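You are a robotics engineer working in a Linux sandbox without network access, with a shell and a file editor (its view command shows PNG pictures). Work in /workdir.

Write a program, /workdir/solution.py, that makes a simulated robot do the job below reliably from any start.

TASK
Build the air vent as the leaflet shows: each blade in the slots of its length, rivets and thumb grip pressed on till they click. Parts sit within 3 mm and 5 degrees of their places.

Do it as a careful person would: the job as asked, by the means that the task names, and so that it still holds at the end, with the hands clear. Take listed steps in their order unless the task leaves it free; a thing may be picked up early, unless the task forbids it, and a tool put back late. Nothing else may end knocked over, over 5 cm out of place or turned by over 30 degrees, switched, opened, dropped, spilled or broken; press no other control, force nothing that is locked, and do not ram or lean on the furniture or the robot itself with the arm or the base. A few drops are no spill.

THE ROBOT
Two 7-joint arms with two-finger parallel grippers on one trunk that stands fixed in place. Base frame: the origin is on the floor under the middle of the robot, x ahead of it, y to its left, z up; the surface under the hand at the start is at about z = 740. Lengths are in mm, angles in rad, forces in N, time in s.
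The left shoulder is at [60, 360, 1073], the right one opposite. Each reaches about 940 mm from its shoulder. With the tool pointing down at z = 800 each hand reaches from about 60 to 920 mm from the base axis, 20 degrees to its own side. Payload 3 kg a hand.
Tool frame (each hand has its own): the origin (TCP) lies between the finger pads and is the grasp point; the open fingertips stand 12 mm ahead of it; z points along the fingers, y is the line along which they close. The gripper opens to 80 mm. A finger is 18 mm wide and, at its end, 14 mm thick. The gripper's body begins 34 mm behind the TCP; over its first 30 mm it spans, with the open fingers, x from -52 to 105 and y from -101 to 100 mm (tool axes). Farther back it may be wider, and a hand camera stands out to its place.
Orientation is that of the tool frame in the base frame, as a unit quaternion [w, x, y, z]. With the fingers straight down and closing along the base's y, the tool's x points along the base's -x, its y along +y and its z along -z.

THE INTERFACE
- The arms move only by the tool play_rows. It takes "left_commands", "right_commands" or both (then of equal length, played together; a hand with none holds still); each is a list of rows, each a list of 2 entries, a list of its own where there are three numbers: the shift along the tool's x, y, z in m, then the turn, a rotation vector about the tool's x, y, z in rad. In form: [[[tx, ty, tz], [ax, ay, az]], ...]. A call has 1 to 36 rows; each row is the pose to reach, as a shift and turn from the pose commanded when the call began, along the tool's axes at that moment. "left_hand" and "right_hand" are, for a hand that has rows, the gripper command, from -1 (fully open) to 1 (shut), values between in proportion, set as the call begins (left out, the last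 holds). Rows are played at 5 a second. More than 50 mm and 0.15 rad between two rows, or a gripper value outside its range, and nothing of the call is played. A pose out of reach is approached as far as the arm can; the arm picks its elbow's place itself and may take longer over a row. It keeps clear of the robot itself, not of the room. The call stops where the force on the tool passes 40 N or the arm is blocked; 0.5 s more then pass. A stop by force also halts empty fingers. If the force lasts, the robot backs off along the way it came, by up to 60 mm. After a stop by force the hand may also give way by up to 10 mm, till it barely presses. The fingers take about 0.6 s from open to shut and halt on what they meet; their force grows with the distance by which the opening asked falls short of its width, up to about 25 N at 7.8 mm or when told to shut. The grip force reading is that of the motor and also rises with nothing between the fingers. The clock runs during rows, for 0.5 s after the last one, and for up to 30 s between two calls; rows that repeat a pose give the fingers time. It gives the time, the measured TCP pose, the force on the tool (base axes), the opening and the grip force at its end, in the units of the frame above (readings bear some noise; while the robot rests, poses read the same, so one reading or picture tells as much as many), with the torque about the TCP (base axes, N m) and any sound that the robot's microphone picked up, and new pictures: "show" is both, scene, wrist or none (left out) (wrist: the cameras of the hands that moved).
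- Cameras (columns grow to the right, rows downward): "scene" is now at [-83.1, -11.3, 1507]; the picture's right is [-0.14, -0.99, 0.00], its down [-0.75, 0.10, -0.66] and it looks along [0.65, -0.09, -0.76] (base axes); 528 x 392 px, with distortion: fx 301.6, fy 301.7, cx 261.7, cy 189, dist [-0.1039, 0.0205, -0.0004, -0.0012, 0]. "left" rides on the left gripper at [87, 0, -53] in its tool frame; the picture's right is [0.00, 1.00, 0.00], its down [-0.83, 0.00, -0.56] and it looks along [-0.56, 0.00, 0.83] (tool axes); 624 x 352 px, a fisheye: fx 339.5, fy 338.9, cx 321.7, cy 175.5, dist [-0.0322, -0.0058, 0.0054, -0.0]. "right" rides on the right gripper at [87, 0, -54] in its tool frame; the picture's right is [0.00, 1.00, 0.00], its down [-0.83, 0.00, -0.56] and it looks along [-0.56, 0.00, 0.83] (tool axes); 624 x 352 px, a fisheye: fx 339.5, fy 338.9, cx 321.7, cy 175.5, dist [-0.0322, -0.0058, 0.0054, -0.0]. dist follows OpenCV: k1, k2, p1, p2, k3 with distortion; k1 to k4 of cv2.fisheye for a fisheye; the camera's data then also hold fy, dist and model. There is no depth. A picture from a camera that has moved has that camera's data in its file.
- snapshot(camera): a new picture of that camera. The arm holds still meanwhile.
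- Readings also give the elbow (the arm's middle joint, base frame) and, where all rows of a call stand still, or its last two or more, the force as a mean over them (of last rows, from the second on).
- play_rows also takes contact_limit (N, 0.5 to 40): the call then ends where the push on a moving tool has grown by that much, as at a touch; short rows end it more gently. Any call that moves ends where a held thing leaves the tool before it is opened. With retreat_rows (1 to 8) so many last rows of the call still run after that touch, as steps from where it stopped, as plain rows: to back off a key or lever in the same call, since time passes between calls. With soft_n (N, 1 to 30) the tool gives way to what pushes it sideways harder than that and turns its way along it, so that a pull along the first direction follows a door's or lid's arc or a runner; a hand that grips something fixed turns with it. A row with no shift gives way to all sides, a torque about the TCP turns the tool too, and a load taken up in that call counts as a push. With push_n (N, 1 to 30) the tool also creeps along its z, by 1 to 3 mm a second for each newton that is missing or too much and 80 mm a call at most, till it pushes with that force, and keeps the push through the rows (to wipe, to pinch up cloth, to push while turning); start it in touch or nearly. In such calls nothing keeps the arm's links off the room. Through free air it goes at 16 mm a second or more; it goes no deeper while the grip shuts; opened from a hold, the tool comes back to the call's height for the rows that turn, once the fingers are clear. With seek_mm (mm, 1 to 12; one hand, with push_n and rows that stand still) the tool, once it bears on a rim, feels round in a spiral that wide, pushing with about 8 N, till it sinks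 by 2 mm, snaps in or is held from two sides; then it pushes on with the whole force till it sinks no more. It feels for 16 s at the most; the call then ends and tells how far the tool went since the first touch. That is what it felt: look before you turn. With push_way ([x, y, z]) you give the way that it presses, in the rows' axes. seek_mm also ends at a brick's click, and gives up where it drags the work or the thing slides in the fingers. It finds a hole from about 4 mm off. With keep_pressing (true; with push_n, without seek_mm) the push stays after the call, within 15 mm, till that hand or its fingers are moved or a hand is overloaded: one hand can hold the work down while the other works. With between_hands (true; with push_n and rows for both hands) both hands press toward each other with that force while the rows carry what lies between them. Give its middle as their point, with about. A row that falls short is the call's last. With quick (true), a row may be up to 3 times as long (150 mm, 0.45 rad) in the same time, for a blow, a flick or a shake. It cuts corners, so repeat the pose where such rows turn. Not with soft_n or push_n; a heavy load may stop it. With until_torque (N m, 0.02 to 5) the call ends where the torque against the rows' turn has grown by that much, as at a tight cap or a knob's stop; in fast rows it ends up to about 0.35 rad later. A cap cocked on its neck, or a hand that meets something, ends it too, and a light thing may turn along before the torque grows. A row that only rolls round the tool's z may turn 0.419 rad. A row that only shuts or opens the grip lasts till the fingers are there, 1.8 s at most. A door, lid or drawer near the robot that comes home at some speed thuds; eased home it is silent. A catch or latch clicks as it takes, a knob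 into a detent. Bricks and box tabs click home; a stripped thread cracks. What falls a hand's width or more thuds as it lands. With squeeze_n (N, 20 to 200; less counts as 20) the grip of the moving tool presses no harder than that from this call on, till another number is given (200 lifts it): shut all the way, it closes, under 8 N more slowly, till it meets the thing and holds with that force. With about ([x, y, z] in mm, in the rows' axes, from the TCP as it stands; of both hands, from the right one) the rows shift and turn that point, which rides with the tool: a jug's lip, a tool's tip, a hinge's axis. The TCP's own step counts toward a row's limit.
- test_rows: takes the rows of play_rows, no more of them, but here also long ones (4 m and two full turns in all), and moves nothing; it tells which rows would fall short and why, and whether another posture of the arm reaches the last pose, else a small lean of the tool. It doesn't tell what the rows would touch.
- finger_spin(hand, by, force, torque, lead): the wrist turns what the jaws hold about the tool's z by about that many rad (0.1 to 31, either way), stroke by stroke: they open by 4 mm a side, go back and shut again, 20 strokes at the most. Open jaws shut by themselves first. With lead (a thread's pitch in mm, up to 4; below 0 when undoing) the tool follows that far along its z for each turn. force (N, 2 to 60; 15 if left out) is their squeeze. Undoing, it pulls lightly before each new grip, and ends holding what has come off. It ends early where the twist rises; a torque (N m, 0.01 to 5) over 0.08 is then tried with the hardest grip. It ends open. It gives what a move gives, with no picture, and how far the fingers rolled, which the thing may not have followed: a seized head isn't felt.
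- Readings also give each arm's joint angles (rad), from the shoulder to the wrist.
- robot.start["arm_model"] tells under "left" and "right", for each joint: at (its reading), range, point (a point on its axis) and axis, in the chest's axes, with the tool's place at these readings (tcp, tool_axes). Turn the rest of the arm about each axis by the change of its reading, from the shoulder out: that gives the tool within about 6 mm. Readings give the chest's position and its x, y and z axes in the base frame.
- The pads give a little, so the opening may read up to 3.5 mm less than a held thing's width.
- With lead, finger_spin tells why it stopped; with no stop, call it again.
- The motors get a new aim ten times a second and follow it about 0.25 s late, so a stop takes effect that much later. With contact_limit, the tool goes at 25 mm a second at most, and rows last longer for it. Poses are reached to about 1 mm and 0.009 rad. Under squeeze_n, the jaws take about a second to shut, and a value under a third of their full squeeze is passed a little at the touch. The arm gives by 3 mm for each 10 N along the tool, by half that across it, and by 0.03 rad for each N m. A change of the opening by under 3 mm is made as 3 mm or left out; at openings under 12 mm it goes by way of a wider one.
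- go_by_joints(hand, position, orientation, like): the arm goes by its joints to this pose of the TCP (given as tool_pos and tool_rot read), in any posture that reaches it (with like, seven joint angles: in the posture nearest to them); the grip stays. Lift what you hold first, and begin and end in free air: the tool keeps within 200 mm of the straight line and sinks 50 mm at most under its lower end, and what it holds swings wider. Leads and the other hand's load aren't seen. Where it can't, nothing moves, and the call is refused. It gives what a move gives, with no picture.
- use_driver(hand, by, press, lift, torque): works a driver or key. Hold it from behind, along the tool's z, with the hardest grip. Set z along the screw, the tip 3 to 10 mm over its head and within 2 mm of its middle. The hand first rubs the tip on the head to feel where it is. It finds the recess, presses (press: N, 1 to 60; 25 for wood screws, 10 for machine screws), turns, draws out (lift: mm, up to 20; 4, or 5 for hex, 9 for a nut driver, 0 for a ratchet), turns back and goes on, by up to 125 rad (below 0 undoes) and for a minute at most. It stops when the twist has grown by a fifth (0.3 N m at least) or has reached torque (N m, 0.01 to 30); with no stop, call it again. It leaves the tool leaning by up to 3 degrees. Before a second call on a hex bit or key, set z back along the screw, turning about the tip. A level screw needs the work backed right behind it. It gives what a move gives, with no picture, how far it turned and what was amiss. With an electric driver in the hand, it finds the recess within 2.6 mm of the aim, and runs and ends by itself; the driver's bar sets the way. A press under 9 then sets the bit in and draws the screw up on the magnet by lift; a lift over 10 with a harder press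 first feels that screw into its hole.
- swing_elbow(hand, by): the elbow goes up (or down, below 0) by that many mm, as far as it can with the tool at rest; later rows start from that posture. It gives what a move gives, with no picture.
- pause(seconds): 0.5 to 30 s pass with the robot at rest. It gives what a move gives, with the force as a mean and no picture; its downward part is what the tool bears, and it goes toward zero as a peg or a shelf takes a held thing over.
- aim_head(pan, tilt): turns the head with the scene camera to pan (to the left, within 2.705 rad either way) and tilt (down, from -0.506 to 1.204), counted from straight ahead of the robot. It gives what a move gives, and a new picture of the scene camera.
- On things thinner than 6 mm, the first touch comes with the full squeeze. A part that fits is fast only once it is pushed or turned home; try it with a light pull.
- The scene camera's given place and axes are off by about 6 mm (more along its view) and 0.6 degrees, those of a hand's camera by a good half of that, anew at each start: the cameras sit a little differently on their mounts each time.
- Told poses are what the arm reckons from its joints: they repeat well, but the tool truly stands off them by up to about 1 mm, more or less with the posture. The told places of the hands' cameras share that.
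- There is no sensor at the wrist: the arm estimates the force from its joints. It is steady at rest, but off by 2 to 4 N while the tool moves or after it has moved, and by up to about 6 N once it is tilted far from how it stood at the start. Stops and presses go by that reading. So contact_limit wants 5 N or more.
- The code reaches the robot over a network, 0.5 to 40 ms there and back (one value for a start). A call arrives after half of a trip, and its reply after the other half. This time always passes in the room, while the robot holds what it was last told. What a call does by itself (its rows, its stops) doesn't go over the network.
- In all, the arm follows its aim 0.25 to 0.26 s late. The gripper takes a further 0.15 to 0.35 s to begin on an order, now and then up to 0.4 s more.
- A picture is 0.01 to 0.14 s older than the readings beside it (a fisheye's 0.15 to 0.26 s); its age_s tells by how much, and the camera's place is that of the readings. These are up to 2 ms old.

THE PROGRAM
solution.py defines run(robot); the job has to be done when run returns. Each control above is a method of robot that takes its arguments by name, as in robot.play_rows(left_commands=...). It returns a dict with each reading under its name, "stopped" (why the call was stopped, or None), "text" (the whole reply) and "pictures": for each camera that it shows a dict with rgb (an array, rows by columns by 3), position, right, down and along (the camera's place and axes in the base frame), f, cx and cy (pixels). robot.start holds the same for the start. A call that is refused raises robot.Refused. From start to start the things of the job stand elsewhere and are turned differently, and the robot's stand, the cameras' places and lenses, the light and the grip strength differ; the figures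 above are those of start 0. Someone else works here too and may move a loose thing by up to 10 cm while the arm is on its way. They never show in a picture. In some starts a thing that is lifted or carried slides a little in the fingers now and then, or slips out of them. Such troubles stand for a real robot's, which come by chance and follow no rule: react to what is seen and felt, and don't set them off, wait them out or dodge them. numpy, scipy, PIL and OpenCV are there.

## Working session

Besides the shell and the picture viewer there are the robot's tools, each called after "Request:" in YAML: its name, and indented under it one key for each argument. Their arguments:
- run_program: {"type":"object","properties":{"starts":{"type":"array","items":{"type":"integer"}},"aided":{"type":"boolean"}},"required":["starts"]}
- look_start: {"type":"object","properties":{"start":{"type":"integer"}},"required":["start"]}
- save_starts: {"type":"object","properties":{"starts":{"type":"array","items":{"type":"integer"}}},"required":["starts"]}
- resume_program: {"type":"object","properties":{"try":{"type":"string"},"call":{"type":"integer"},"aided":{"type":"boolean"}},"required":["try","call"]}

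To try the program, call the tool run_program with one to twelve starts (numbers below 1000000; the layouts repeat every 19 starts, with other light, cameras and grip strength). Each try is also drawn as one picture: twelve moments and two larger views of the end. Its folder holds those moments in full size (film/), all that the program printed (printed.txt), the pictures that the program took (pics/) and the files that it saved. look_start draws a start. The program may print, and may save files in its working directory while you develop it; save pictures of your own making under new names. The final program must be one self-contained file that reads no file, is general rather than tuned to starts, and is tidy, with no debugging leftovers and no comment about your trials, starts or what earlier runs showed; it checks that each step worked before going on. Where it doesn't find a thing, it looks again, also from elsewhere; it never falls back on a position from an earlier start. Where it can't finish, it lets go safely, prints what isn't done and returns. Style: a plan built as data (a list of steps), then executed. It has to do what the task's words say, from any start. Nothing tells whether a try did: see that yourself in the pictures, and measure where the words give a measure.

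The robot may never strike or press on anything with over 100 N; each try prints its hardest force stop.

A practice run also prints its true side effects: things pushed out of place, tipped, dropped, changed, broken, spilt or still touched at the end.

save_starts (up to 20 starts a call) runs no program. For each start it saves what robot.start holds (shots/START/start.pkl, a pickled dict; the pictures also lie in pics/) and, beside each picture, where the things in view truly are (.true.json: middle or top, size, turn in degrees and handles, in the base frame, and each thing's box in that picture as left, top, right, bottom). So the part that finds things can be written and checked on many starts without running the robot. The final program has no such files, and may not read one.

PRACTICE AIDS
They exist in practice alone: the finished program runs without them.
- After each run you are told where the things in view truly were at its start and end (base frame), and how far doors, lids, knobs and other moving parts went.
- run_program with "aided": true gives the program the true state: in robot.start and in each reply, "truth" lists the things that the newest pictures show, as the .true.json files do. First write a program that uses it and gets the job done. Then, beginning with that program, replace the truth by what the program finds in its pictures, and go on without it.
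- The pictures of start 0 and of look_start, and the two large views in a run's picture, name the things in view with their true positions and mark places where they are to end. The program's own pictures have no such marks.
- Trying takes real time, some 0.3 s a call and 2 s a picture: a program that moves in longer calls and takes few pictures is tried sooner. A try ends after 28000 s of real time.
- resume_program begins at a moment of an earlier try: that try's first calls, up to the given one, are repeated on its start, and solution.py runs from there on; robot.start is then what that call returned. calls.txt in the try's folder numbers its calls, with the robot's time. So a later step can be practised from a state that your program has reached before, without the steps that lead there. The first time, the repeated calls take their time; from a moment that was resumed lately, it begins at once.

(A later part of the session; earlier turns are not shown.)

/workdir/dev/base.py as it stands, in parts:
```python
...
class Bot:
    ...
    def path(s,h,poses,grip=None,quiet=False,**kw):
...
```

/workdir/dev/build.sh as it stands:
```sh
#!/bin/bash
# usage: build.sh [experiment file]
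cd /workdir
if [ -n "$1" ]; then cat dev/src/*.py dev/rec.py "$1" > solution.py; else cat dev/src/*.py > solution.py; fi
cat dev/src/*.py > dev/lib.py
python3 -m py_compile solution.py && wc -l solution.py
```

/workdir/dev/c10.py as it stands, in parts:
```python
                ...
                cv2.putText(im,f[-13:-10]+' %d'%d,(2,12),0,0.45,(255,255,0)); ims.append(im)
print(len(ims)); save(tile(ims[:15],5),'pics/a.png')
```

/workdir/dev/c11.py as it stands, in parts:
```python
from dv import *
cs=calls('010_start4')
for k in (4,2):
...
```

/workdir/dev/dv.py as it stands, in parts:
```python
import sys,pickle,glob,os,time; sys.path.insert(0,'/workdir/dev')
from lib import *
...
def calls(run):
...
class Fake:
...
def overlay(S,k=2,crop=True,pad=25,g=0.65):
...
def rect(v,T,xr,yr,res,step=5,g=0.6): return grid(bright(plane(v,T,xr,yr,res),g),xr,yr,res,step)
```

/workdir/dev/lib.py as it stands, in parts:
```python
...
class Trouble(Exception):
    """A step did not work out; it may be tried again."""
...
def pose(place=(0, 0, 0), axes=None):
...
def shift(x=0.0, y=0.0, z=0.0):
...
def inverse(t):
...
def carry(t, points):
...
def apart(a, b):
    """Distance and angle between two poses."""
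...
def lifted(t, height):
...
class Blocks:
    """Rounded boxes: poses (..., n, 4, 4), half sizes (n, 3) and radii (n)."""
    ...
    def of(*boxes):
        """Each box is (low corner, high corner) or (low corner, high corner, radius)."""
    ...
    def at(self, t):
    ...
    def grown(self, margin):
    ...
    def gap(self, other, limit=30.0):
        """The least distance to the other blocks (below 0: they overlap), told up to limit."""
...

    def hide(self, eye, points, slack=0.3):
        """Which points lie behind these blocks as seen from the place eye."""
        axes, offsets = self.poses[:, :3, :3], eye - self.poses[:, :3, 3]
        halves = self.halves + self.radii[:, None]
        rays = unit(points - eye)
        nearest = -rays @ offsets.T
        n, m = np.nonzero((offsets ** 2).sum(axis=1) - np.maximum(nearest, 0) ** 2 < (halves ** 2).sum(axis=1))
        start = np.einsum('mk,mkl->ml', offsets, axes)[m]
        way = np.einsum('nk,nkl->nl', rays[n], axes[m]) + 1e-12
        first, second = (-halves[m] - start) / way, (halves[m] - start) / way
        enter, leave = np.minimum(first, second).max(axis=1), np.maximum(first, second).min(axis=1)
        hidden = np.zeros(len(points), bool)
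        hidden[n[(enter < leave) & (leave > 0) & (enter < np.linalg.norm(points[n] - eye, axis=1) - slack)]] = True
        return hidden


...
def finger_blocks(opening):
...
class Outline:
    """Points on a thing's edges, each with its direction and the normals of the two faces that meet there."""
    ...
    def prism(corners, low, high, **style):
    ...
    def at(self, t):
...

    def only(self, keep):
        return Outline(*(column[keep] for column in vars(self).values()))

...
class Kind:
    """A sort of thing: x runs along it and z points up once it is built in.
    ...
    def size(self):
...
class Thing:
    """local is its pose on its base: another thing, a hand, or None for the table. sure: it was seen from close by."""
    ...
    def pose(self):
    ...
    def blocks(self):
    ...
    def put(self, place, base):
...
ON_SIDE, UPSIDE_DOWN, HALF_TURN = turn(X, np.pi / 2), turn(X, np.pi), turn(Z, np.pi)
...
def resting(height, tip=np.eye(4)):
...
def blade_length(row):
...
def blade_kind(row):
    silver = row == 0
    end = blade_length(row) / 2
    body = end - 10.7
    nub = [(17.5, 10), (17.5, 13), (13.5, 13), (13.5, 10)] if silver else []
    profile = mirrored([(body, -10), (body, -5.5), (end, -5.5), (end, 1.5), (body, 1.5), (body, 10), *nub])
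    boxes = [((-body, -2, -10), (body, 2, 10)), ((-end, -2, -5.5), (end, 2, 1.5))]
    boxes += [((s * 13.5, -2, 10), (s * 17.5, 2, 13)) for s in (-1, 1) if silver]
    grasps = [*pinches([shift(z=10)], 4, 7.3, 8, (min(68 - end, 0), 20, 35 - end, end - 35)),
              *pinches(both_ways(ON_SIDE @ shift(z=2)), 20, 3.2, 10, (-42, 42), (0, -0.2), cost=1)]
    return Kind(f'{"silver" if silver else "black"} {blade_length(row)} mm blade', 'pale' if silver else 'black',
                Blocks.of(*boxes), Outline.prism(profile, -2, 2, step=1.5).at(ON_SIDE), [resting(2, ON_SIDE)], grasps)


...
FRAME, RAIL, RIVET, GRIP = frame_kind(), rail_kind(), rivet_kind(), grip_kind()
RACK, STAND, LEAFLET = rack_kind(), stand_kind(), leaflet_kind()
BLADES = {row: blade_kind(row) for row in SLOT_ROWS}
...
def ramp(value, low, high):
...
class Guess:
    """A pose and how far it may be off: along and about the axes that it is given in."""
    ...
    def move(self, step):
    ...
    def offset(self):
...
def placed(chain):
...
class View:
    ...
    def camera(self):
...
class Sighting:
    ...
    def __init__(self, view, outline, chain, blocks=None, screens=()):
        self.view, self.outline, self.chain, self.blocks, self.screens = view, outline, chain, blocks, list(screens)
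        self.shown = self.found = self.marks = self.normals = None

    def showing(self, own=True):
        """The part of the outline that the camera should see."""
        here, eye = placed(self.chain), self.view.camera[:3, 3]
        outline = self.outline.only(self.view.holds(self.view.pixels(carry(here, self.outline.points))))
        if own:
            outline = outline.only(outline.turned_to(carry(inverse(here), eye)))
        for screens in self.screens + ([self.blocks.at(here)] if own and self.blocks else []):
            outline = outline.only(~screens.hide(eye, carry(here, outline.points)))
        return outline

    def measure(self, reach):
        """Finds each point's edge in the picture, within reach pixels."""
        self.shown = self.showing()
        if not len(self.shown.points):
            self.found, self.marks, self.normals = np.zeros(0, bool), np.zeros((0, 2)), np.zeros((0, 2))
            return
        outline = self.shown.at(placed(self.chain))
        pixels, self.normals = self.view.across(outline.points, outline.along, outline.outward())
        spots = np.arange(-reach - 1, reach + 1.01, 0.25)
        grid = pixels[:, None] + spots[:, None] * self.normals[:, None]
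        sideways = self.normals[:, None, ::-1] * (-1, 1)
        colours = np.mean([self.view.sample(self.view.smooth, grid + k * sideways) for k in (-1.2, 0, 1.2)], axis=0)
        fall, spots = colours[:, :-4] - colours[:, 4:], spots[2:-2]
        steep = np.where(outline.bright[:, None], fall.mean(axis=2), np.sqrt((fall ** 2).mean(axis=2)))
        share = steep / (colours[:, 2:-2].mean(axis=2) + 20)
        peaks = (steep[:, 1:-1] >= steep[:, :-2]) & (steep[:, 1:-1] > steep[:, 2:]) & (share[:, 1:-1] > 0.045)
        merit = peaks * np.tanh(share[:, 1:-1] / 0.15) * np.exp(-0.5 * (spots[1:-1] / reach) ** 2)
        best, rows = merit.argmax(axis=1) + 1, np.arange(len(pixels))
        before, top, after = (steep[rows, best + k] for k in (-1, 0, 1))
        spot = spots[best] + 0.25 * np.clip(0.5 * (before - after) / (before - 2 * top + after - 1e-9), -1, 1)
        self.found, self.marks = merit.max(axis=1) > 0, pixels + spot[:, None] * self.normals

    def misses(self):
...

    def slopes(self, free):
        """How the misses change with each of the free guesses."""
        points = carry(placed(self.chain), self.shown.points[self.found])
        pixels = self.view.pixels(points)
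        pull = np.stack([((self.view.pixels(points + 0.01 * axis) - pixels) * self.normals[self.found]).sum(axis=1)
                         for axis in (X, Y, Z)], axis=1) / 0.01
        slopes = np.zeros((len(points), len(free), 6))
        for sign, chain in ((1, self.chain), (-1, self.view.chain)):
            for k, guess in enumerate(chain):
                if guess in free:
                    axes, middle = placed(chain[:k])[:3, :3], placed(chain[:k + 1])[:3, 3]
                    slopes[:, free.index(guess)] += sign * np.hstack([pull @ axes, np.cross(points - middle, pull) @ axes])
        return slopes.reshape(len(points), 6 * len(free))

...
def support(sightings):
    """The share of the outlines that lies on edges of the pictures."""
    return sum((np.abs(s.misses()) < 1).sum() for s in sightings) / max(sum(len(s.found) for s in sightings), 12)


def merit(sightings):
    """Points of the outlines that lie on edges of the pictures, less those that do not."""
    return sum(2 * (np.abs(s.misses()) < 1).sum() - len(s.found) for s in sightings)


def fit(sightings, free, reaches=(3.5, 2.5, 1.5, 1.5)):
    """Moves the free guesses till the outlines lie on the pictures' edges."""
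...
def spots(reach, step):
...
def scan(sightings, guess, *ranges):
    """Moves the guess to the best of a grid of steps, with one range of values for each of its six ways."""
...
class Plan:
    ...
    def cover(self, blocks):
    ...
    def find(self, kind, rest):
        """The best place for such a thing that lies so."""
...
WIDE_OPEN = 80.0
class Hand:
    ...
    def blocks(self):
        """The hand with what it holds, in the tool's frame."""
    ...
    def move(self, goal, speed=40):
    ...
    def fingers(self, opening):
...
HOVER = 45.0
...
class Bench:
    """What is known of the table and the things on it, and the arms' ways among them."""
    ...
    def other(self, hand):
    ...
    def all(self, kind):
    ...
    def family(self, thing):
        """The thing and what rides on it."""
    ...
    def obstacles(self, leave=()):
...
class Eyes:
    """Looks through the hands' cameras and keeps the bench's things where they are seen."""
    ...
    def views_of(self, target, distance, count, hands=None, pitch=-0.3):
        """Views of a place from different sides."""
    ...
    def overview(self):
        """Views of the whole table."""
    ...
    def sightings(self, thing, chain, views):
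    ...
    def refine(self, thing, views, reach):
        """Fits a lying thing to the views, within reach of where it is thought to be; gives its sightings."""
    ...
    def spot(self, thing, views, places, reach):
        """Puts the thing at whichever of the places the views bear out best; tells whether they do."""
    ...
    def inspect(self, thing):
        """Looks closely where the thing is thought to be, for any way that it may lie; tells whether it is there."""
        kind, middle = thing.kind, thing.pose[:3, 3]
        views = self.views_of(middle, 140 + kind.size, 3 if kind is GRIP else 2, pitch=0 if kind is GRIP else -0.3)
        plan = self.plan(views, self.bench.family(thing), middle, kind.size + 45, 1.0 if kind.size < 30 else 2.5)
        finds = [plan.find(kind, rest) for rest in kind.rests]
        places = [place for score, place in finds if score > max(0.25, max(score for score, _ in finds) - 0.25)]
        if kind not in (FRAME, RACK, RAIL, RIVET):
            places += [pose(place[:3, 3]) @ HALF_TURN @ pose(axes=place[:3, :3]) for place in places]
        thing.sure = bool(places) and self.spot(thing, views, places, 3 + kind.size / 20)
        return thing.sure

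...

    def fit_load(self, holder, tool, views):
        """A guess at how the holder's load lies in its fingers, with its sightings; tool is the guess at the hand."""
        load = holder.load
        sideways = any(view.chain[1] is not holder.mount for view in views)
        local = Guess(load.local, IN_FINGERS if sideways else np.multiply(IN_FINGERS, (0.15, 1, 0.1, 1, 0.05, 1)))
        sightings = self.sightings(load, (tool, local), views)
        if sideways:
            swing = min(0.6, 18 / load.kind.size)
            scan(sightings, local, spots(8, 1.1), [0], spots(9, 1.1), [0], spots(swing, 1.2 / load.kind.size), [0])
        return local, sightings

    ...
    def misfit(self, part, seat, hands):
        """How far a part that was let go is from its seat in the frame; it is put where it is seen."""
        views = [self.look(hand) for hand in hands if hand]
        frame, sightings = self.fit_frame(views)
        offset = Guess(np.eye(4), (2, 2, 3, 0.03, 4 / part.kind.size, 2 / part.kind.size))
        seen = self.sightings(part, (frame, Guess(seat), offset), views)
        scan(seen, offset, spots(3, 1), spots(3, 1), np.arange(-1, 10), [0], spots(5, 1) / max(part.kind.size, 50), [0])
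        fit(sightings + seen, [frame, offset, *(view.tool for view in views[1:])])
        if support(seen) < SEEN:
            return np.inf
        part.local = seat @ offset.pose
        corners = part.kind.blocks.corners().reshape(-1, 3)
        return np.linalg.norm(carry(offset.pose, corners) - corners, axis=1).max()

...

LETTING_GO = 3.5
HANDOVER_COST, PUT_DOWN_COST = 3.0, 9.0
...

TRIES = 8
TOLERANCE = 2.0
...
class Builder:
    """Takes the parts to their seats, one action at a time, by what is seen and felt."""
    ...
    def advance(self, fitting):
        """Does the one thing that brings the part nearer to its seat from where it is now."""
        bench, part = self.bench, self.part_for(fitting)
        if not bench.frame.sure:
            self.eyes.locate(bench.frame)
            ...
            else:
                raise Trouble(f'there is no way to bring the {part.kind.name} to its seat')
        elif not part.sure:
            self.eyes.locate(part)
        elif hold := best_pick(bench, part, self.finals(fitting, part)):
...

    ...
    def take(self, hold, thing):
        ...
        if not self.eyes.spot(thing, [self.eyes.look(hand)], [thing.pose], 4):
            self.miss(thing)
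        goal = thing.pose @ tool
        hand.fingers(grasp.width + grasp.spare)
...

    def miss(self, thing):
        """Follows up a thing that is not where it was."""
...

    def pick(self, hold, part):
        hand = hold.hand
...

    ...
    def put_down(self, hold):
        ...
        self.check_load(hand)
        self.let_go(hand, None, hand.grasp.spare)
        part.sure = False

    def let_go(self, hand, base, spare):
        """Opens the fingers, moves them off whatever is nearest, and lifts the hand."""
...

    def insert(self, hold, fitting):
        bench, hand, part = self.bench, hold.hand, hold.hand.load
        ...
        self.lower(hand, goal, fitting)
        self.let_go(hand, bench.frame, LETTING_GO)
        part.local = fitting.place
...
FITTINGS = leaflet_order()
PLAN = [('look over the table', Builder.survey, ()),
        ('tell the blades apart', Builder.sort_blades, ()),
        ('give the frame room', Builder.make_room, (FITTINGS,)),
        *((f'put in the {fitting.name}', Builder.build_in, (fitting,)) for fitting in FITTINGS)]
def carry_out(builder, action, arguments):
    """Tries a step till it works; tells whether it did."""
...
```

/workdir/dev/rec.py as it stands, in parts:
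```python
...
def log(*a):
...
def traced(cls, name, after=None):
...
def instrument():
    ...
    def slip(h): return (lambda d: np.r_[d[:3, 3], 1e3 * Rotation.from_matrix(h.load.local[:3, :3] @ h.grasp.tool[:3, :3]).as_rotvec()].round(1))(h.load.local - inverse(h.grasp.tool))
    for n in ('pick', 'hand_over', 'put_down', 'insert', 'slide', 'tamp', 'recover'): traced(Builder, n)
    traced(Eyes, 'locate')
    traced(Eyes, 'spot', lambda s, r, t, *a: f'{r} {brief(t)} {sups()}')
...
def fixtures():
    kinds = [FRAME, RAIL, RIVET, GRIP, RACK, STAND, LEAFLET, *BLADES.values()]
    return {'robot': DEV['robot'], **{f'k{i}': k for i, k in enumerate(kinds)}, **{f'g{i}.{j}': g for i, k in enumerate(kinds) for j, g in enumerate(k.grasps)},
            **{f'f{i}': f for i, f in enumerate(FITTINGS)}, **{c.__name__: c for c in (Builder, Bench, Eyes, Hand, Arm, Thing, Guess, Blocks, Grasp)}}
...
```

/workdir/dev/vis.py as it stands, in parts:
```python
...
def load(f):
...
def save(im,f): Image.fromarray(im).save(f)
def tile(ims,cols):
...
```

```bash
cd /workdir; cut -c1-330 runs/011_start4/log.txt | head -64; tail -1 runs/011_start4/log.txt; sed -n '20,22p' runs/011_start4/calls.txt | cut -c1-200; du -sh runs/011_start4; df -h . | tail -1
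```

```text
20   calibrate left 0.95/306 [-2.7   3.7  -1.89 -3.72 -1.15 -0.69]
20   calibrate right 0.93/306 [-1.09 -0.05 -0.05 -2.04  0.19  1.2 ]
29   calibrate right 0.92/2356 [-0.63  0.23  0.62 -1.35 -7.52  3.64]
39   calibrate left 0.86/2456 [-2.35  3.88 -1.39 -3.32 -6.75  0.92]
39  survey frame@(577.1,116.8,754.0 142.1); leaflet@(749.9,65.1,748.3 1.9); leaflet@(710.0,-795.5,746.1 -0.2); blade rack@(558.5,381.0,740.0 77.4); rivet stand@(618.5,-219.0,740.0 0.0); keeper rail@(576.0,-101.5,744.5 43.4); keeper rail@(341.0,-101.5,744.5 65.1); thumb grip@(458.5,-74.0,746.5 150.0); rivet@(781.0,-231.5,746.5 15
51   spot True blade rack@(558.8,381.6,740.0 78.1) 0.91/868
51  sort_blades ['153', '177', '137', '161', '185', '145', '169'][[0.32 0.36 0.29 0.66 0.41 0.37 0.33] [0.36 0.39 0.38 0.73 0.43 0.46 0.45]]
51  pick left cost 0.2 w4 (538.4,411.0,773.1 78.1) tilt 0.00 black 185 mm blade@(533.3,387.0,758.0 78.1)
54   spot True black 185 mm blade@(532.8,386.1,758.0 77.8) 0.65/226
60  insert left cost 0.1 w4 (520.9,84.5,768.1 142.1) tilt 0.00 black 185 mm blade
66    spot True frame@(576.6,115.8,754.0 142.0) 0.95/1086
66   gauge_seat right (576.5,115.9,753.7 142.0) slip [ 0.5  0.1 -0.7  1.7  1.  -0.2] 0.68/445
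75    spot True frame@(576.5,115.9,754.0 142.0) 0.90/979
75   gauge_seat right (576.4,115.9,753.8 142.0) slip [ 0.9  0.1 -0.6  4.9  2.3  0.2] 0.65/399
80    >> play_rows stopped in row 32 (left hand): the force on the tool changed by as much as was asked; the commanded pose now l [[-0.2, -1.1, 0.2], [-0.4, 1.2, -3.0]]
80   lower [-0.7 -0.2 -1.2 -1.2  3.7  0.6] click False force [-0.2 -1.1  0.2] width 2.5
88    spot True frame@(576.6,116.0,754.0 141.9) 0.94/1219
88   misfit 0.89 [-0.7 -0.  -0.4  4.2  1.5 -1. ] 0.78/465
88  pick left cost 0.1 w4 (613.9,390.9,773.1 78.1) tilt 0.00 black 177 mm blade@(609.6,370.9,758.0 78.1)
91   spot True black 177 mm blade@(609.6,371.6,758.0 77.6) 0.73/217
99  insert left cost 0.1 w4 (535.8,97.1,768.1 141.9) tilt 0.00 black 177 mm blade
105    spot True frame@(576.5,116.0,754.0 142.0) 0.92/1084
105   gauge_seat right (576.4,116.1,753.8 141.9) slip [-0.9  0.1 -0.2  3.   1.3  0.3] 0.65/426
114    spot True frame@(576.3,116.0,754.0 142.0) 0.96/980
114   gauge_seat right (576.2,116.0,753.7 142.0) slip [-0.9  0.1  0.4  5.  -1.5  1.1] 0.66/402
119    >> play_rows stopped in row 33 (left hand): the force on the tool changed by as much as was asked; the commanded pose now l [[-0.4, 0.2, -0.5], [-0.2, 1.0, -2.3]]
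119   lower [-0.  -0.1 -0.9  6.9 -2.7  0.9] click False force [-0.4  0.2 -0.5] width 2.3
127    spot True frame@(574.3,113.9,754.0 142.3) 0.90/1216
127   misfit 2.84 [-2.6 -0.2 -0.7 44.9 -1.6  1.1] 0.73/437
127   tamp left black 177 mm blade@(552.0,80.8,751.3 142.4) black 177 mm blade (534.6,97.5,767.0 142.0)
139    spot True frame@(574.5,113.9,754.0 142.4) 0.94/1114
139   misfit 0.79 [ -0.3  -0.3  -0.3 -11.9   0.2   2.1] 0.78/429
139  pick left cost 0.2 w4 (485.9,413.9,773.1 78.1) tilt 0.00 black 169 mm blade@(482.5,397.8,758.0 78.1)
142   spot True black 169 mm blade@(482.4,398.4,758.0 77.7) 0.79/205
151  insert left cost 0.1 w4 (549.2,108.1,768.1 142.4) tilt 0.00 black 169 mm blade
157    spot True frame@(574.2,113.9,754.0 142.4) 0.96/956
157   gauge_seat right (574.0,113.9,753.6 142.4) slip [-0.2  0.1 -0.6  3.1  0.5  1. ] 0.67/410
166    spot True frame@(574.2,113.9,754.0 142.4) 0.95/961
166   gauge_seat right (574.1,113.9,753.7 142.4) slip [-0.4  0.1 -0.4  5.6 -0.3  1. ] 0.67/380
171    >> play_rows stopped in row 33 (left hand): the force on the tool changed by as much as was asked; the commanded pose now l [[1.1, -0.2, 2.4], [0.1, 0.7, -2.0]]
171   lower [-0.   0.3 -0.8  1.2 -2.1 -1.8] click False force [ 1.1 -0.2  2.4] width 2.5
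179    spot True frame@(573.4,112.9,754.0 142.4) 0.97/1108
179   misfit 1.37 [-0.3 -0.4  0.7  6.1 -6.8  2.3] 0.81/419
179  pick left cost 0.1 w4 (561.4,393.8,773.1 78.1) tilt 0.00 silver 161 mm blade@(558.8,381.6,758.0 78.1)
182   spot False silver 161 mm blade@(558.8,381.6,758.0 78.1) 0.45/197
182   locate blade rack@(558.8,381.6,740.0 78.1)
188    spot True blade rack@(558.2,382.0,740.0 78.0) 0.93/499
188   TROUBLE in pick the silver 161 mm blade is not where it was
188  recover
190  locate silver 161 mm blade@(558.2,382.0,742.0 0.0)
236   TROUBLE in locate the silver 161 mm blade is nowhere to be seen
236  recover
238  locate silver 161 mm blade@(908.5,-519.0,742.0 135.0)
287   TROUBLE in locate the silver 161 mm blade is nowhere to be seen
287  recover
289  locate silver 161 mm blade@(911.0,-521.5,742.0 135.0)
338   TROUBLE in locate the silver 161 mm blade is nowhere to be seen
338  recover
340  locate silver 161 mm blade@(936.0,-549.0,742.0 130.5)
385   TROUBLE in locate the silver 161 mm blade is nowhere to be seen
385  recover
387  locate silver 161 mm blade@(938.5,-546.5,742.0 130.5)
432   TROUBLE in locate the silver 161 mm blade is nowhere to be seen
432  recover
531  END real 502 cpu 61 sim 704.7
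20 21.2 s snapshot
21 26.4 s go_by_joints
22 27.7 s pause
89M	runs/011_start4
/dev/vda        252G  1.8G   80G   3% /
```

```bash
cd /workdir; cat > dev/rp.py <<'E'
"""replay a recorded run from a saved state with the present library; capture sightings at each support() call"""
from dv import *
import io
class Stop(BaseException): pass
class Replay:
    class Refused(Exception): pass
    def __init__(s,run,n,stop):
        s.cs=calls(run); s.start=s.cs[0][2]; s.n=n; s.stop=stop
        first=min(int(f[-8:-4]) for f in glob.glob(f'/workdir/runs/{run}/state_*.pkl') or ['0000.pkl'])
        s.off=0 if 'survey' in open(f'/workdir/runs/{run}/log.txt').read() or not glob.glob(f'/workdir/runs/{run}/state_*.pkl') else first
    def __getattr__(s,name):
        def call(**kw):
            if s.n>=s.stop or s.n+1-s.off>=len(s.cs): raise Stop()
            s.n+=1; n,k,rep=s.cs[s.n-s.off]
            if n!=name: print('DIVERGED at',s.n,name,'recorded',n); raise Stop()
            if isinstance(rep,str): raise s.Refused(rep)
            return rep
        return call
def fixtures(robot):
    kinds = [FRAME, RAIL, RIVET, GRIP, RACK, STAND, LEAFLET, *BLADES.values()]
    return {'robot': robot, **{f'k{i}': k for i, k in enumerate(kinds)}, **{f'g{i}.{j}': g for i, k in enumerate(kinds) for j, g in enumerate(k.grasps)},
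            **{f'f{i}': f for i, f in enumerate(FITTINGS)}, **{c.__name__: c for c in (Builder, Bench, Eyes, Hand, Arm, Thing, Guess, Blocks, Grasp)}}
def state(run,n,robot):
    class Loader(pickle.Unpickler):
        def persistent_load(s,k): return fixtures(robot)[k]
    return Loader(open(f'/workdir/runs/{run}/state_{n:04d}.pkl','rb')).load()
def replay(run,stop,begin=None,k=2,pad=25):
    """returns builder and list of (call, support, [overlay images], sightings) since the last state at or before begin"""
    ns=sorted(int(f[-8:-4]) for f in glob.glob(f'/workdir/runs/{run}/state_*.pkl')); ns=[n for n in ns if n<=(stop-1 if begin is None else begin)]
    robot=Replay(run,ns[-1] if ns else 0,stop); got=[]; plain=lib.support
    def sup(S):
        v=plain(S); vs=list({id(s.view):s.view for s in S}.values())
        got.append((robot.n,v,[overlay([s for s in S if s.view is w],k,pad=pad) for w in vs],S)); return v
    lib.support=sup
    try:
        if ns: b,i=state(run,ns[-1],robot); plan=PLAN[len(PLAN)-len(FITTINGS)+i:]
        else: b=Builder(robot); plan=PLAN
        for t,a,args in plan: carry_out(b,a,args)
    except Stop: pass
    lib.support=plain
    return b,got
def show(ims,f='pics/a.png',h=420,width=1600):
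    ims=[cv2.resize(i,None,fx=min(h/i.shape[0],width/2/i.shape[1]),fy=min(h/i.shape[0],width/2/i.shape[1]),interpolation=cv2.INTER_AREA) for i in ims]
    rows=[[]]
    for i in ims:
        if sum(j.shape[1]+4 for j in rows[-1])+i.shape[1]>width: rows.append([])
        rows[-1].append(i)
    W=max(sum(j.shape[1]+4 for j in r) for r in rows); out=[]
    for r in rows:
        o=np.zeros((max(j.shape[0] for j in r)+4,W,3),np.uint8); x=0
        for j in r: o[:j.shape[0],x:x+j.shape[1]]=j; x+=j.shape[1]+4
        out.append(o)
    save(np.vstack(out),'/workdir/'+f)
def readings(run,a,b,side):
    r=Replay(run,0,0)
    for i in range(a,b+1):
        n,kw,rep=r.cs[i-r.off]
        if isinstance(rep,dict) and f'{side}_width' in rep: print(i,n[:5],kw.get(f'{side}_hand',''),len(kw.get(f'{side}_commands',[])),rep[f'{side}_tool_pos'],rep[f'{side}_width'],rep[f'{side}_gripper_force'],rep[f'{side}_ft_force'],rep['time_s'])
E
cat > dev/c12.py <<'E'
from rp import *
readings('011_start4',118,123,'left'); readings('011_start4',171,174,'left')
b,g=replay('011_start4',182,k=3); ims=g[0][2]
b,g=replay('011_start4',127,k=3); print([(n,round(v,2)) for n,v,_,_ in g]); ims+=g[-3][2]+g[-1][2]
show(ims,h=560)
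E
python3 dev/c12.py
```

```text
118 play_  1 [533.6, 97.0, 783.6] 2.3 43.9 [0.0, -0.7, 0.8] 173.3
119 play_  33 [534.5, 97.4, 767.9] 2.3 44.1 [-0.4, 0.2, -0.5] 180.5
120 play_ 0.8 1 [534.1, 97.3, 767.7] 8.7 0.3 [-0.6, -0.1, -0.9] 181.7
121 play_  1 [534.1, 97.4, 767.7] 8.7 0.5 [-0.7, -0.2, -0.9] 182.4
122 play_  10 [534.5, 98.0, 812.7] 8.7 0.1 [-0.1, -0.9, 0.1] 184.9
123 play_ -1.0 1 [534.5, 97.9, 812.8] 80.0 0.1 [-0.1, -0.9, 0.1] 186.6
171 play_  33 [548.6, 108.4, 767.1] 2.5 43.5 [1.1, -0.2, 2.4] 260.0
172 play_ 0.8 1 [548.5, 108.4, 767.1] 7.1 0.2 [1.2, -0.1, 1.5] 261.1
173 play_  1 [549.3, 109.0, 767.3] 7.4 0.0 [0.6, -0.7, 1.2] 261.8
174 play_  9 [548.8, 108.8, 812.5] 7.1 0.1 [-0.3, -0.2, -0.1] 264.1
[(105, np.float64(0.92)), (105, np.float64(0.65)), (114, np.float64(0.96)), (114, np.float64(0.66)), (127, np.float64(0.9)), (127, np.float64(0.73))]
```

View /workdir/pics/a.png

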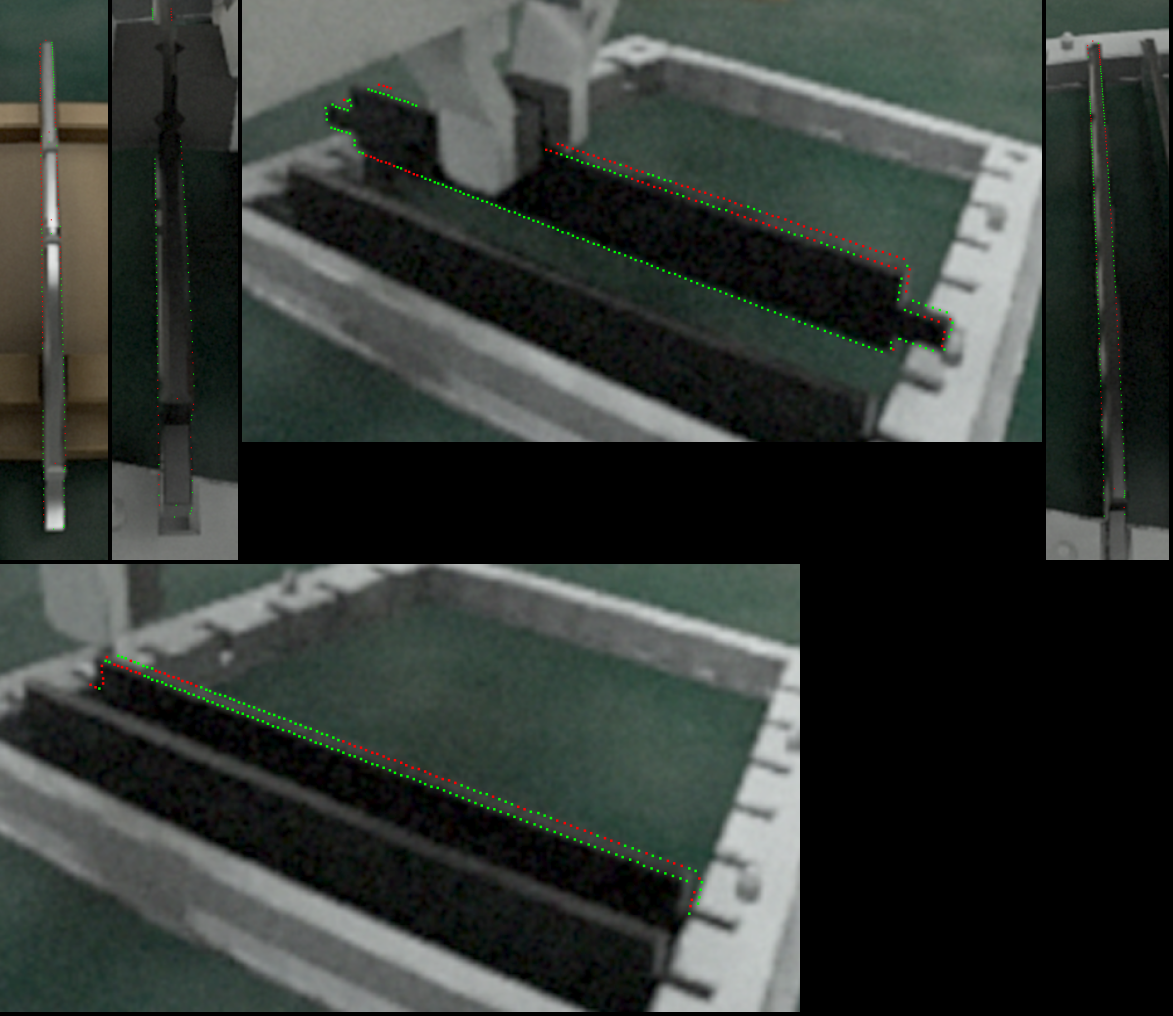

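```bash
cd /workdir; cat > dev/c12.py <<'E'
from rp import *
ims=[]
b,g=replay('011_start4',182,k=3); s=g[0][3][0]; T=placed(s.chain)
ims.append(rect(s.view,T@shift(z=10),(-90,70),(-6,6),0.1,2))
b,g=replay('011_start4',114,k=3); s=g[-1][3][0]; T=placed(s.chain)
ims.append(rect(s.view,T@shift(z=10),(20,100),(-6,6),0.05,2,0.45))
s=g[-1][3][1]; ims.append(rect(s.view,T@shift(y=2 if (inverse(T)@s.view.camera)[1,3]>0 else -2)@ON_SIDE,(-100,100),(-14,16),0.125,5,0.45))
print((inverse(T)@s.view.camera)[:3,3])
save(tile(ims,1),'pics/a.png')
E
python3 dev/c12.py
```

```text
[ 144.64 -187.87  127.53]
```

View /workdir/pics/a.png

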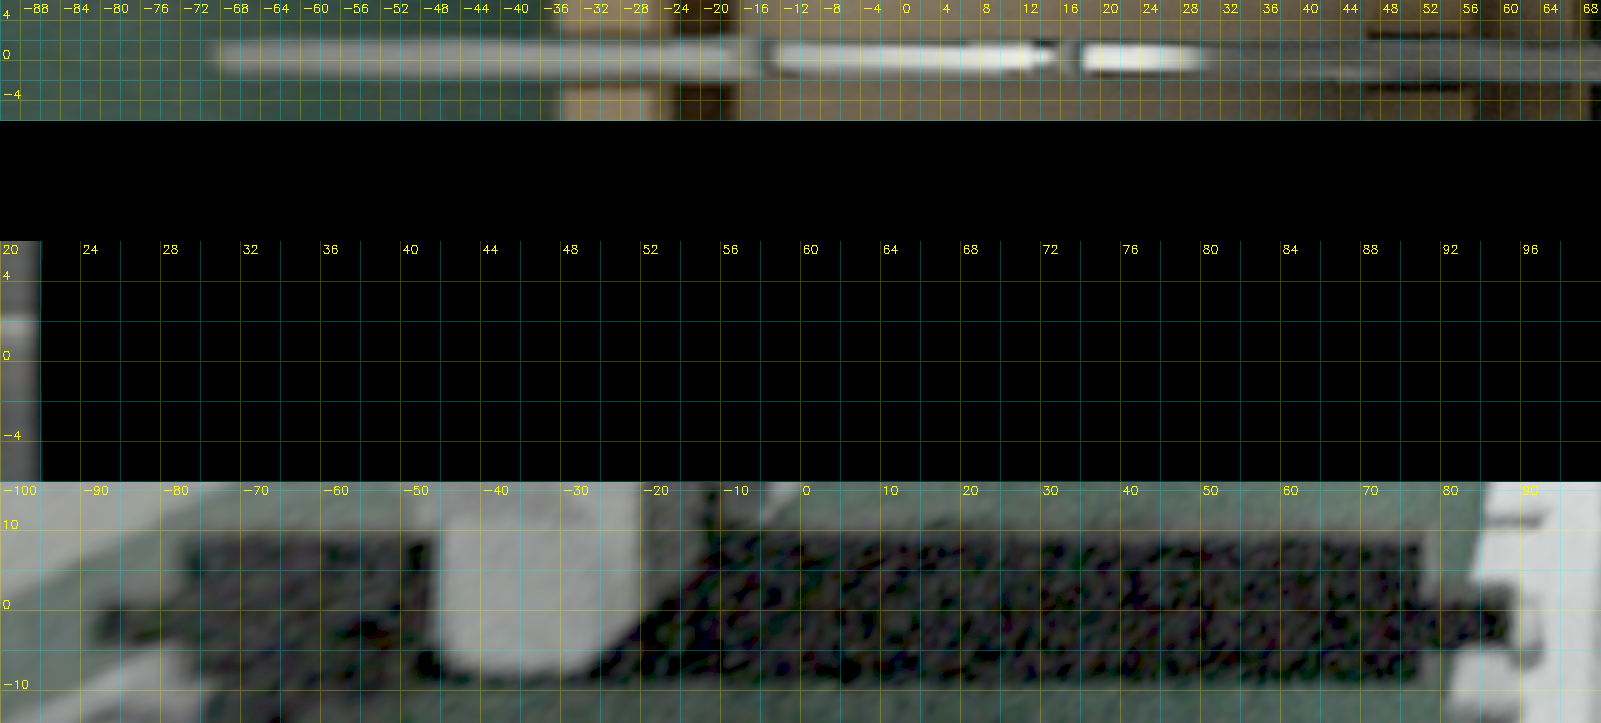

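```bash
cd /workdir; cat > dev/ed.py <<'E'
import glob
def sub(a,b,n=1):
    fs=[f for f in sorted(glob.glob('/workdir/dev/src/*.py'))+['/workdir/dev/rec.py'] if a in open(f).read()]
    assert len(fs)==1,(fs,a)
    s=open(fs[0]).read(); assert n==0 or s.count(a)==n,(s.count(a),a); open(fs[0],'w').write(s.replace(a,b))
def cut(a,z,b):
    """replace from a up to (not including) z"""
    fs=[f for f in sorted(glob.glob('/workdir/dev/src/*.py')) if a in open(f).read()]
    assert len(fs)==1,(fs,a)
    s=open(fs[0]).read(); assert s.count(a)==1,a; i=s.index(a); j=s.index(z,i+1) if z else len(s); open(fs[0],'w').write(s[:i]+b+s[j:])
E
python3 - <<'E'
import sys; sys.path.insert(0,'/workdir/dev')
from ed import *
sub('''    def only(self, keep):''','''    def bevelled(self, size):
        """The outline with its points in the middles of bevels of that size."""
        return Outline(self.points - size / 2 * self.faces.sum(axis=1), self.along, self.faces, self.sharp, self.bright)

    def only(self, keep):''')
sub('''    return Kind(f'{"silver" if silver else "black"} {blade_length(row)} mm blade', 'pale' if silver else 'black',
                Blocks.of(*boxes), Outline.prism(profile, -2, 2, step=1.5).at(ON_SIDE), [resting(2, ON_SIDE)], grasps)''',
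'''    outline = Outline.prism(profile, -2, 2, step=1.5).at(ON_SIDE).bevelled(0.6)
    return Kind(f'{"silver" if silver else "black"} {blade_length(row)} mm blade', 'pale' if silver else 'black',
                Blocks.of(*boxes), outline, [resting(2, ON_SIDE)], grasps)''')
sub('def hide(self, eye, points, slack=0.3):','def hide(self, eye, points, slack=0.3):')
sub('''        for screens in self.screens + ([self.blocks.at(here)] if own and self.blocks else []):''','''        for screens in self.screens + ([self.blocks.grown(-0.45).at(here)] if own and self.blocks else []):''')
sub('''        self.shown = self.found = self.marks = self.normals = None''','''        self.shown = self.found = self.marks = self.normals = self.strong = None''')
sub('''            self.found, self.marks, self.normals = np.zeros(0, bool), np.zeros((0, 2)), np.zeros((0, 2))''','''            self.found = self.strong = np.zeros(0, bool)
            self.marks = self.normals = np.zeros((0, 2))''')
sub('''        self.found, self.marks = merit.max(axis=1) > 0, pixels + spot[:, None] * self.normals''','''        self.found, self.marks = worth.max(axis=1) > 0, pixels + spot[:, None] * self.normals
        self.strong = ramp(share[rows, best], 0.03, 0.09)''')
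sub('''        merit = peaks * np.tanh''','''        worth = peaks * np.tanh''')
sub('''best, rows = merit.argmax''','''best, rows = worth.argmax''')
sub('''    def slopes(self, free):''','''    def borne_out(self):
        """How many of the points lie on clear edges of the picture."""
        distance = np.linalg.norm(carry(placed(self.chain), self.shown.points[self.found]) - self.view.camera[:3, 3], axis=1)
        return (self.strong[self.found] * (np.abs(self.misses()) < 0.8 + 70 / distance)).sum()

    def slopes(self, free):''')
sub('sum((np.abs(s.misses()) < 1).sum() for s in sightings) / max','sum(s.borne_out() for s in sightings) / max')
sub('sum(2 * (np.abs(s.misses()) < 1).sum() - len(s.found) for s in sightings)','sum(2 * s.borne_out() - len(s.found) for s in sightings)')
E
dev/build.sh dev/e0.py
cat > dev/c12.py <<'E'
from rp import *
for a in (88,127,179,182):
    b,g=replay('011_start4',a,k=1); print([(n,round(float(v),2)) for n,v,_,_ in g])
v=g[0][3][0].view; T=b.bench.all(BLADES[0])[0].pose
for kind,rest in ((BLADES[0],shift(z=758)),(RIVET,RIVET.rests[0]),(GRIP,GRIP.rests[0]),(RAIL,RAIL.rests[0])):
    out=[]
    for dx,dy in ((0,-12),(0,13),(0,-26),(75,-110),(75,110),(30,13)):
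        th=Thing(kind,shift(z=-758)@T@shift(dx,dy,0)@rest); bb=Bench(Fake(calls('010_start4')[0][2])) if 'bb' not in dir() else bb
        out.append(round(float(support(Eyes(bb).refine(th,[v],4))),2))
    print(kind.name,out)
E
python3 dev/c12.py
```

```text
2045 solution.py
DIVERGED at 70 pause recorded play_rows
[(66, 0.95), (66, 0.72)]
[(105, 0.93), (105, 0.71), (114, 0.94), (114, 0.76), (127, 0.91), (127, 0.73)]
[(157, 0.9), (157, 0.72), (166, 0.97), (166, 0.75), (179, 0.97), (179, 0.68)]
[(182, 0.72)]
silver 161 mm blade [0.11, 0.13, 0.56, 0.01, 0.0, 0.31]
rivet [0.22, 0.19, 0.15, 0.14, 0.0, 0.24]
thumb grip [0.37, 0.27, 0.22, 0.01, 0.0, 0.41]
keeper rail [0.24, 0.29, 0.25, 0.15, 0.14, 0.34]
```

```bash
cd /workdir; python3 - <<'E'
import sys; sys.path.insert(0,'/workdir/dev')
from ed import *
cut('''        offset = Guess(np.eye(4), (2, 2, 3,''','''        fit(sightings + seen''','''        offset = Guess(np.eye(4), (0.4, 0.4, 3, 0.02, 4 / max(part.kind.size, 50), 0.005))
        seen = self.sightings(part, (frame, Guess(seat), offset), views)
        scan(seen, offset, spots(0.5, 0.5), spots(0.5, 0.5), np.arange(-1, 10, 0.7), [0], spots(1.4, 0.25) * offset.spread[4], [0])
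''')
cut('''        thing.sure = bool(places) and''','''    def fit_load''','''        before = thing.pose
        thing.sure = self.spot(thing, views, [before, *places], 3 + kind.size / 20)
        if thing.sure and apart(before, thing.pose)[0] > 5:
            thing.put(thing.pose, None)
        return thing.sure

    def locate(self, thing):
        """Finds a lying thing: where it was, else round about, else anywhere on the table."""
        before, base = thing.pose, thing.base
        if self.inspect(thing):
            return
        for reach in (130 + thing.kind.size, 2000):
            views = self.overview() if reach > 1000 else self.views_of(before[:3, 3], 330, 2)
            doubtful = [other for other in self.bench.all(thing.kind) if not other.sure]
            plan = self.plan(views, [*self.bench.family(thing), *doubtful], before[:3, 3], reach)
            for _ in range(3):
                score, place = max((plan.find(thing.kind, rest) for rest in thing.kind.rests), key=lambda find: find[0])
                if score < 0.3:
                    break
                thing.put(place, None)
                if self.inspect(thing):
                    return
                thing.put(before, base)
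                plan.cover(thing.kind.blocks.at(place).grown(8))
        raise Trouble(f'the {thing.kind.name} is nowhere to be seen')

''')
cut('''    def miss(self, thing):''','''    def pick(self''','')
sub('''            self.miss(thing)
''','''            for doubtful in (thing, thing.base or thing):
                doubtful.sure = False
            raise Trouble(f'the {thing.kind.name} is not where it was')
''')
sub('''        elif not part.sure:
            self.eyes.locate(part)''','''        elif part.base and not part.base.sure:
            self.eyes.locate(part.base)
        elif not part.sure:
            self.eyes.locate(part)''')
sub('LETTING_GO = 3.5','LETTING_GO = 2.4')
cut('''    def let_go(self''','''    def insert(self''','''    def let_go(self, hand, base):
        """Opens the fingers as far as there is room, moves them off whatever is nearest, and lifts the hand."""
        part, width = hand.load, hand.grasp.width
        others = self.bench.obstacles([part])
        opening = next((width + spare for spare in (8, 6, 4)
                        if finger_blocks(width + spare).at(lifted(hand.pose, 0.5)).gap(others) > 1), width + LETTING_GO)
        part.put(part.pose, base)
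        hand.load, hand.aim = None, pose(hand.pose[:3, 3], hand.aim[:3, :3])
        hand.fingers(opening)
        sideways = np.array([hand.aim @ shift(y=y) for y in (0, -0.3, 0.3, -0.6, 0.6)])
        gaps = finger_blocks(max(hand.opening, width)).at(lifted(sideways, 2)).gap(self.bench.obstacles(), 1.5)
        hand.move(lifted(sideways[gaps.argmax()], 0.3))
        hand.move(lifted(hand.aim, HOVER), 25)
        hand.fingers(WIDE_OPEN)

''')
sub('self.let_go(hand, None, hand.grasp.spare)','self.let_go(hand, None)')
sub('self.let_go(hand, bench.frame, LETTING_GO)','self.let_go(hand, bench.frame)')
sub("'slide', 'tamp', 'recover'): traced(Builder, n)","'slide', 'tamp', 'recover'): traced(Builder, n)\n    traced(Hand, 'fingers', lambda s, r, o: f'{s.side} {o} -> {s.opening}') if False else None")
sub("\n    traced(Hand, 'fingers', lambda s, r, o: f'{s.side} {o} -> {s.opening}') if False else None","")
sub("TRIES = 8","TRIES = 5")
E
dev/build.sh dev/e0.py
```

```text
2046 solution.py
```

Request:
run_program:
  starts: [4,1]

```text
start 4: the program ran to its end; ended at 718 s after 495 calls; force stops 0; side effects: vent rivet is still touched; picture: runs/012_start4/film.png
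truly, at the start (base frame, mm): vent frame middle [577.0, 116.0, 750.0], turned 142.0 degrees; black vent blade middle [584.0, 376.0, 758.0], turned -102.0 degrees; black vent blade middle [508.0, 392.0, 758.0], turned -102.0 degrees; black vent blade middle [635.0, 365.0, 758.0], turned -102.0 degrees; silver vent blade middle [559.0, 382.0, 760.0], turned -102.0 degrees; black vent blade middle [482.0, 398.0, 758.0], turned -102.0 degrees; black vent blade middle [610.0, 371.0, 758.0], turned -102.0 degrees; black vent blade middle [533.0, 387.0, 758.0], turned -102.0 degrees; keeper rail middle [577.0, -102.0, 744.0], turned -47.0 degrees; keeper rail middle [344.0, -100.0, 744.0], turned -26.0 degrees; push rivet middle [635.0, -293.0, 746.0], turned -127.0 degrees; push rivet middle [676.0, -82.0, 746.0], turned 162.0 degrees; push rivet middle [519.0, -210.0, 746.0], turned -71.0 degrees; push rivet middle [780.0, -238.0, 746.0], turned -111.0 degrees; red thumb grip middle [458.0, -73.0, 746.0], turned 143.0 degrees; blade rack middle [559.0, 382.0, 748.0], turned -102.0 degrees
truly, at the end (base frame, mm): vent frame middle [570.0, 107.0, 750.0], turned 142.0 degrees; black vent blade middle [606.0, 154.0, 752.0], turned -38.0 degrees; black vent blade middle [595.0, 138.0, 752.0], turned -38.0 degrees; black vent blade middle [582.0, 122.0, 752.0], turned -38.0 degrees; silver vent blade middle [570.0, 106.0, 754.0], turned -38.0 degrees; black vent blade middle [557.0, 91.0, 752.0], turned -38.0 degrees; black vent blade middle [545.0, 75.0, 752.0], turned -38.0 degrees; black vent blade middle [533.0, 59.0, 752.0], turned -38.0 degrees; keeper rail middle [634.0, 57.0, 759.0], turned -26.0 degrees; keeper rail middle [506.0, 156.0, 759.0], turned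 -49.0 degrees; push rivet middle [635.0, -293.0, 746.0], turned -127.0 degrees; push rivet middle [676.0, -81.0, 792.0], turned 78.0 degrees; push rivet middle [519.0, -210.0, 746.0], turned -71.0 degrees; push rivet middle [780.0, -238.0, 746.0], turned -111.0 degrees; red thumb grip middle [458.0, -73.0, 746.0], turned 143.0 degrees; rivet stand middle [620.0, -220.0, 750.0], turned -90.0 degrees
Done: look over the table.
Done: tell the blades apart.
Done: give the frame room.
Done: put in the black 185 mm blade.
Done: put in the black 177 mm blade.
Done: put in the black 169 mm blade.
Done: put in the silver 161 mm blade.
Trouble: the black 153 mm blade met something 7 mm above its seat.
Done: put in the black 153 mm blade.
Done: put in the black 145 mm blade.
Done: put in the black 137 mm blade.
Done: put in the first keeper rail.
Done: put in the second keeper rail.
Trouble: the right arm refused a move: it found no way there; nothing moved.
Trouble: the right arm refused a move: it found no way there; nothing moved.
Trouble: the right arm refused a move: it found no way there; nothing moved.
Trouble: the right arm refused a move: it found no way there; nothing moved.
Trouble: the right arm refused a move: it found no way there; nothing moved.
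Not done: put in the rivet at the wide end of the first keeper rail; put in the rivet at the narrow end of the first keeper rail; put in the rivet at the wide end of the second keeper rail; put in the rivet at the narrow end of the second keeper rail; put in the thumb grip

start 1: the program ran to its end; ended at 456 s after 325 calls; force stops 0; side effects: vent blade is still touched; picture: runs/012_start1/film.png
truly, at the start (base frame, mm): vent frame middle [494.0, 15.0, 750.0], turned -1.0 degrees; black vent blade middle [570.0, 246.0, 758.0], turned -102.0 degrees; black vent blade middle [494.0, 263.0, 758.0], turned -102.0 degrees; black vent blade middle [621.0, 235.0, 758.0], turned -102.0 degrees; silver vent blade middle [545.0, 252.0, 760.0], turned -102.0 degrees; black vent blade middle [469.0, 268.0, 758.0], turned -102.0 degrees; black vent blade middle [596.0, 240.0, 758.0], turned -102.0 degrees; black vent blade middle [519.0, 257.0, 758.0], turned -102.0 degrees; keeper rail middle [572.0, -134.0, 744.0], turned -113.0 degrees; keeper rail middle [537.0, -249.0, 744.0], turned -104.0 degrees; push rivet middle [468.0, -376.0, 746.0], turned -122.0 degrees; push rivet middle [699.0, 17.0, 746.0], turned -139.0 degrees; push rivet middle [689.0, -147.0, 746.0], turned 100.0 degrees; push rivet middle [431.0, -164.0, 746.0], turned -22.0 degrees; red thumb grip middle [680.0, -216.0, 746.0], turned -60.0 degrees; rivet stand middle [620.0, -320.0, 750.0], turned -90.0 degrees
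truly, at the end (base frame, mm): vent frame middle [495.0, 16.0, 750.0], turned -1.0 degrees; black vent blade middle [570.0, 246.0, 758.0], turned -102.0 degrees; black vent blade middle [494.0, 263.0, 758.0], turned -102.0 degrees; black vent blade middle [621.0, 235.0, 758.0], turned -102.0 degrees; silver vent blade middle [545.0, 252.0, 760.0], turned -102.0 degrees; black vent blade middle [496.0, 36.0, 793.0], turned 179.0 degrees; black vent blade middle [496.0, 56.0, 752.0], turned 179.0 degrees; black vent blade middle [497.0, 76.0, 752.0], turned 179.0 degrees; keeper rail middle [572.0, -134.0, 744.0], turned -113.0 degrees; keeper rail middle [537.0, -249.0, 744.0], turned -104.0 degrees; push rivet middle [468.0, -376.0, 746.0], turned -122.0 degrees; push rivet middle [689.0, -147.0, 746.0], turned 100.0 degrees; push rivet middle [431.0, -164.0, 746.0], turned -22.0 degrees; red thumb grip middle [680.0, -216.0, 746.0], turned -60.0 degrees; blade rack middle [545.0, 252.0, 748.0], turned -102.0 degrees; leaflet middle [861.0, -115.0, 873.0], turned -93.0 degrees
Done: look over the table.
Done: tell the blades apart.
Done: give the frame room.
Done: put in the black 185 mm blade.
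Trouble: the black 177 mm blade met something 7 mm above its seat.
Trouble: the black 177 mm blade met something 6 mm above its seat.
Trouble: the black 177 mm blade met something 7 mm above its seat.
Done: put in the black 177 mm blade.
Trouble: the black 169 mm blade met something 7 mm above its seat.
Trouble: the black 169 mm blade met something 6 mm above its seat.
Trouble: the black 169 mm blade met something 8 mm above its seat.
Trouble: the black 169 mm blade met something 6 mm above its seat.
Trouble: the black 169 mm blade met something 7 mm above its seat.
Not done: put in the black 169 mm blade; put in the silver 161 mm blade; put in the black 153 mm blade; put in the black 145 mm blade; put in the black 137 mm blade; put in the first keeper rail; put in the second keeper rail; put in the rivet at the wide end of the first keeper rail; put in the rivet at the narrow end of the first keeper rail; put in the rivet at the wide end of the second keeper rail; put in the rivet at the narrow end of the second keeper rail; put in the thumb grip
```

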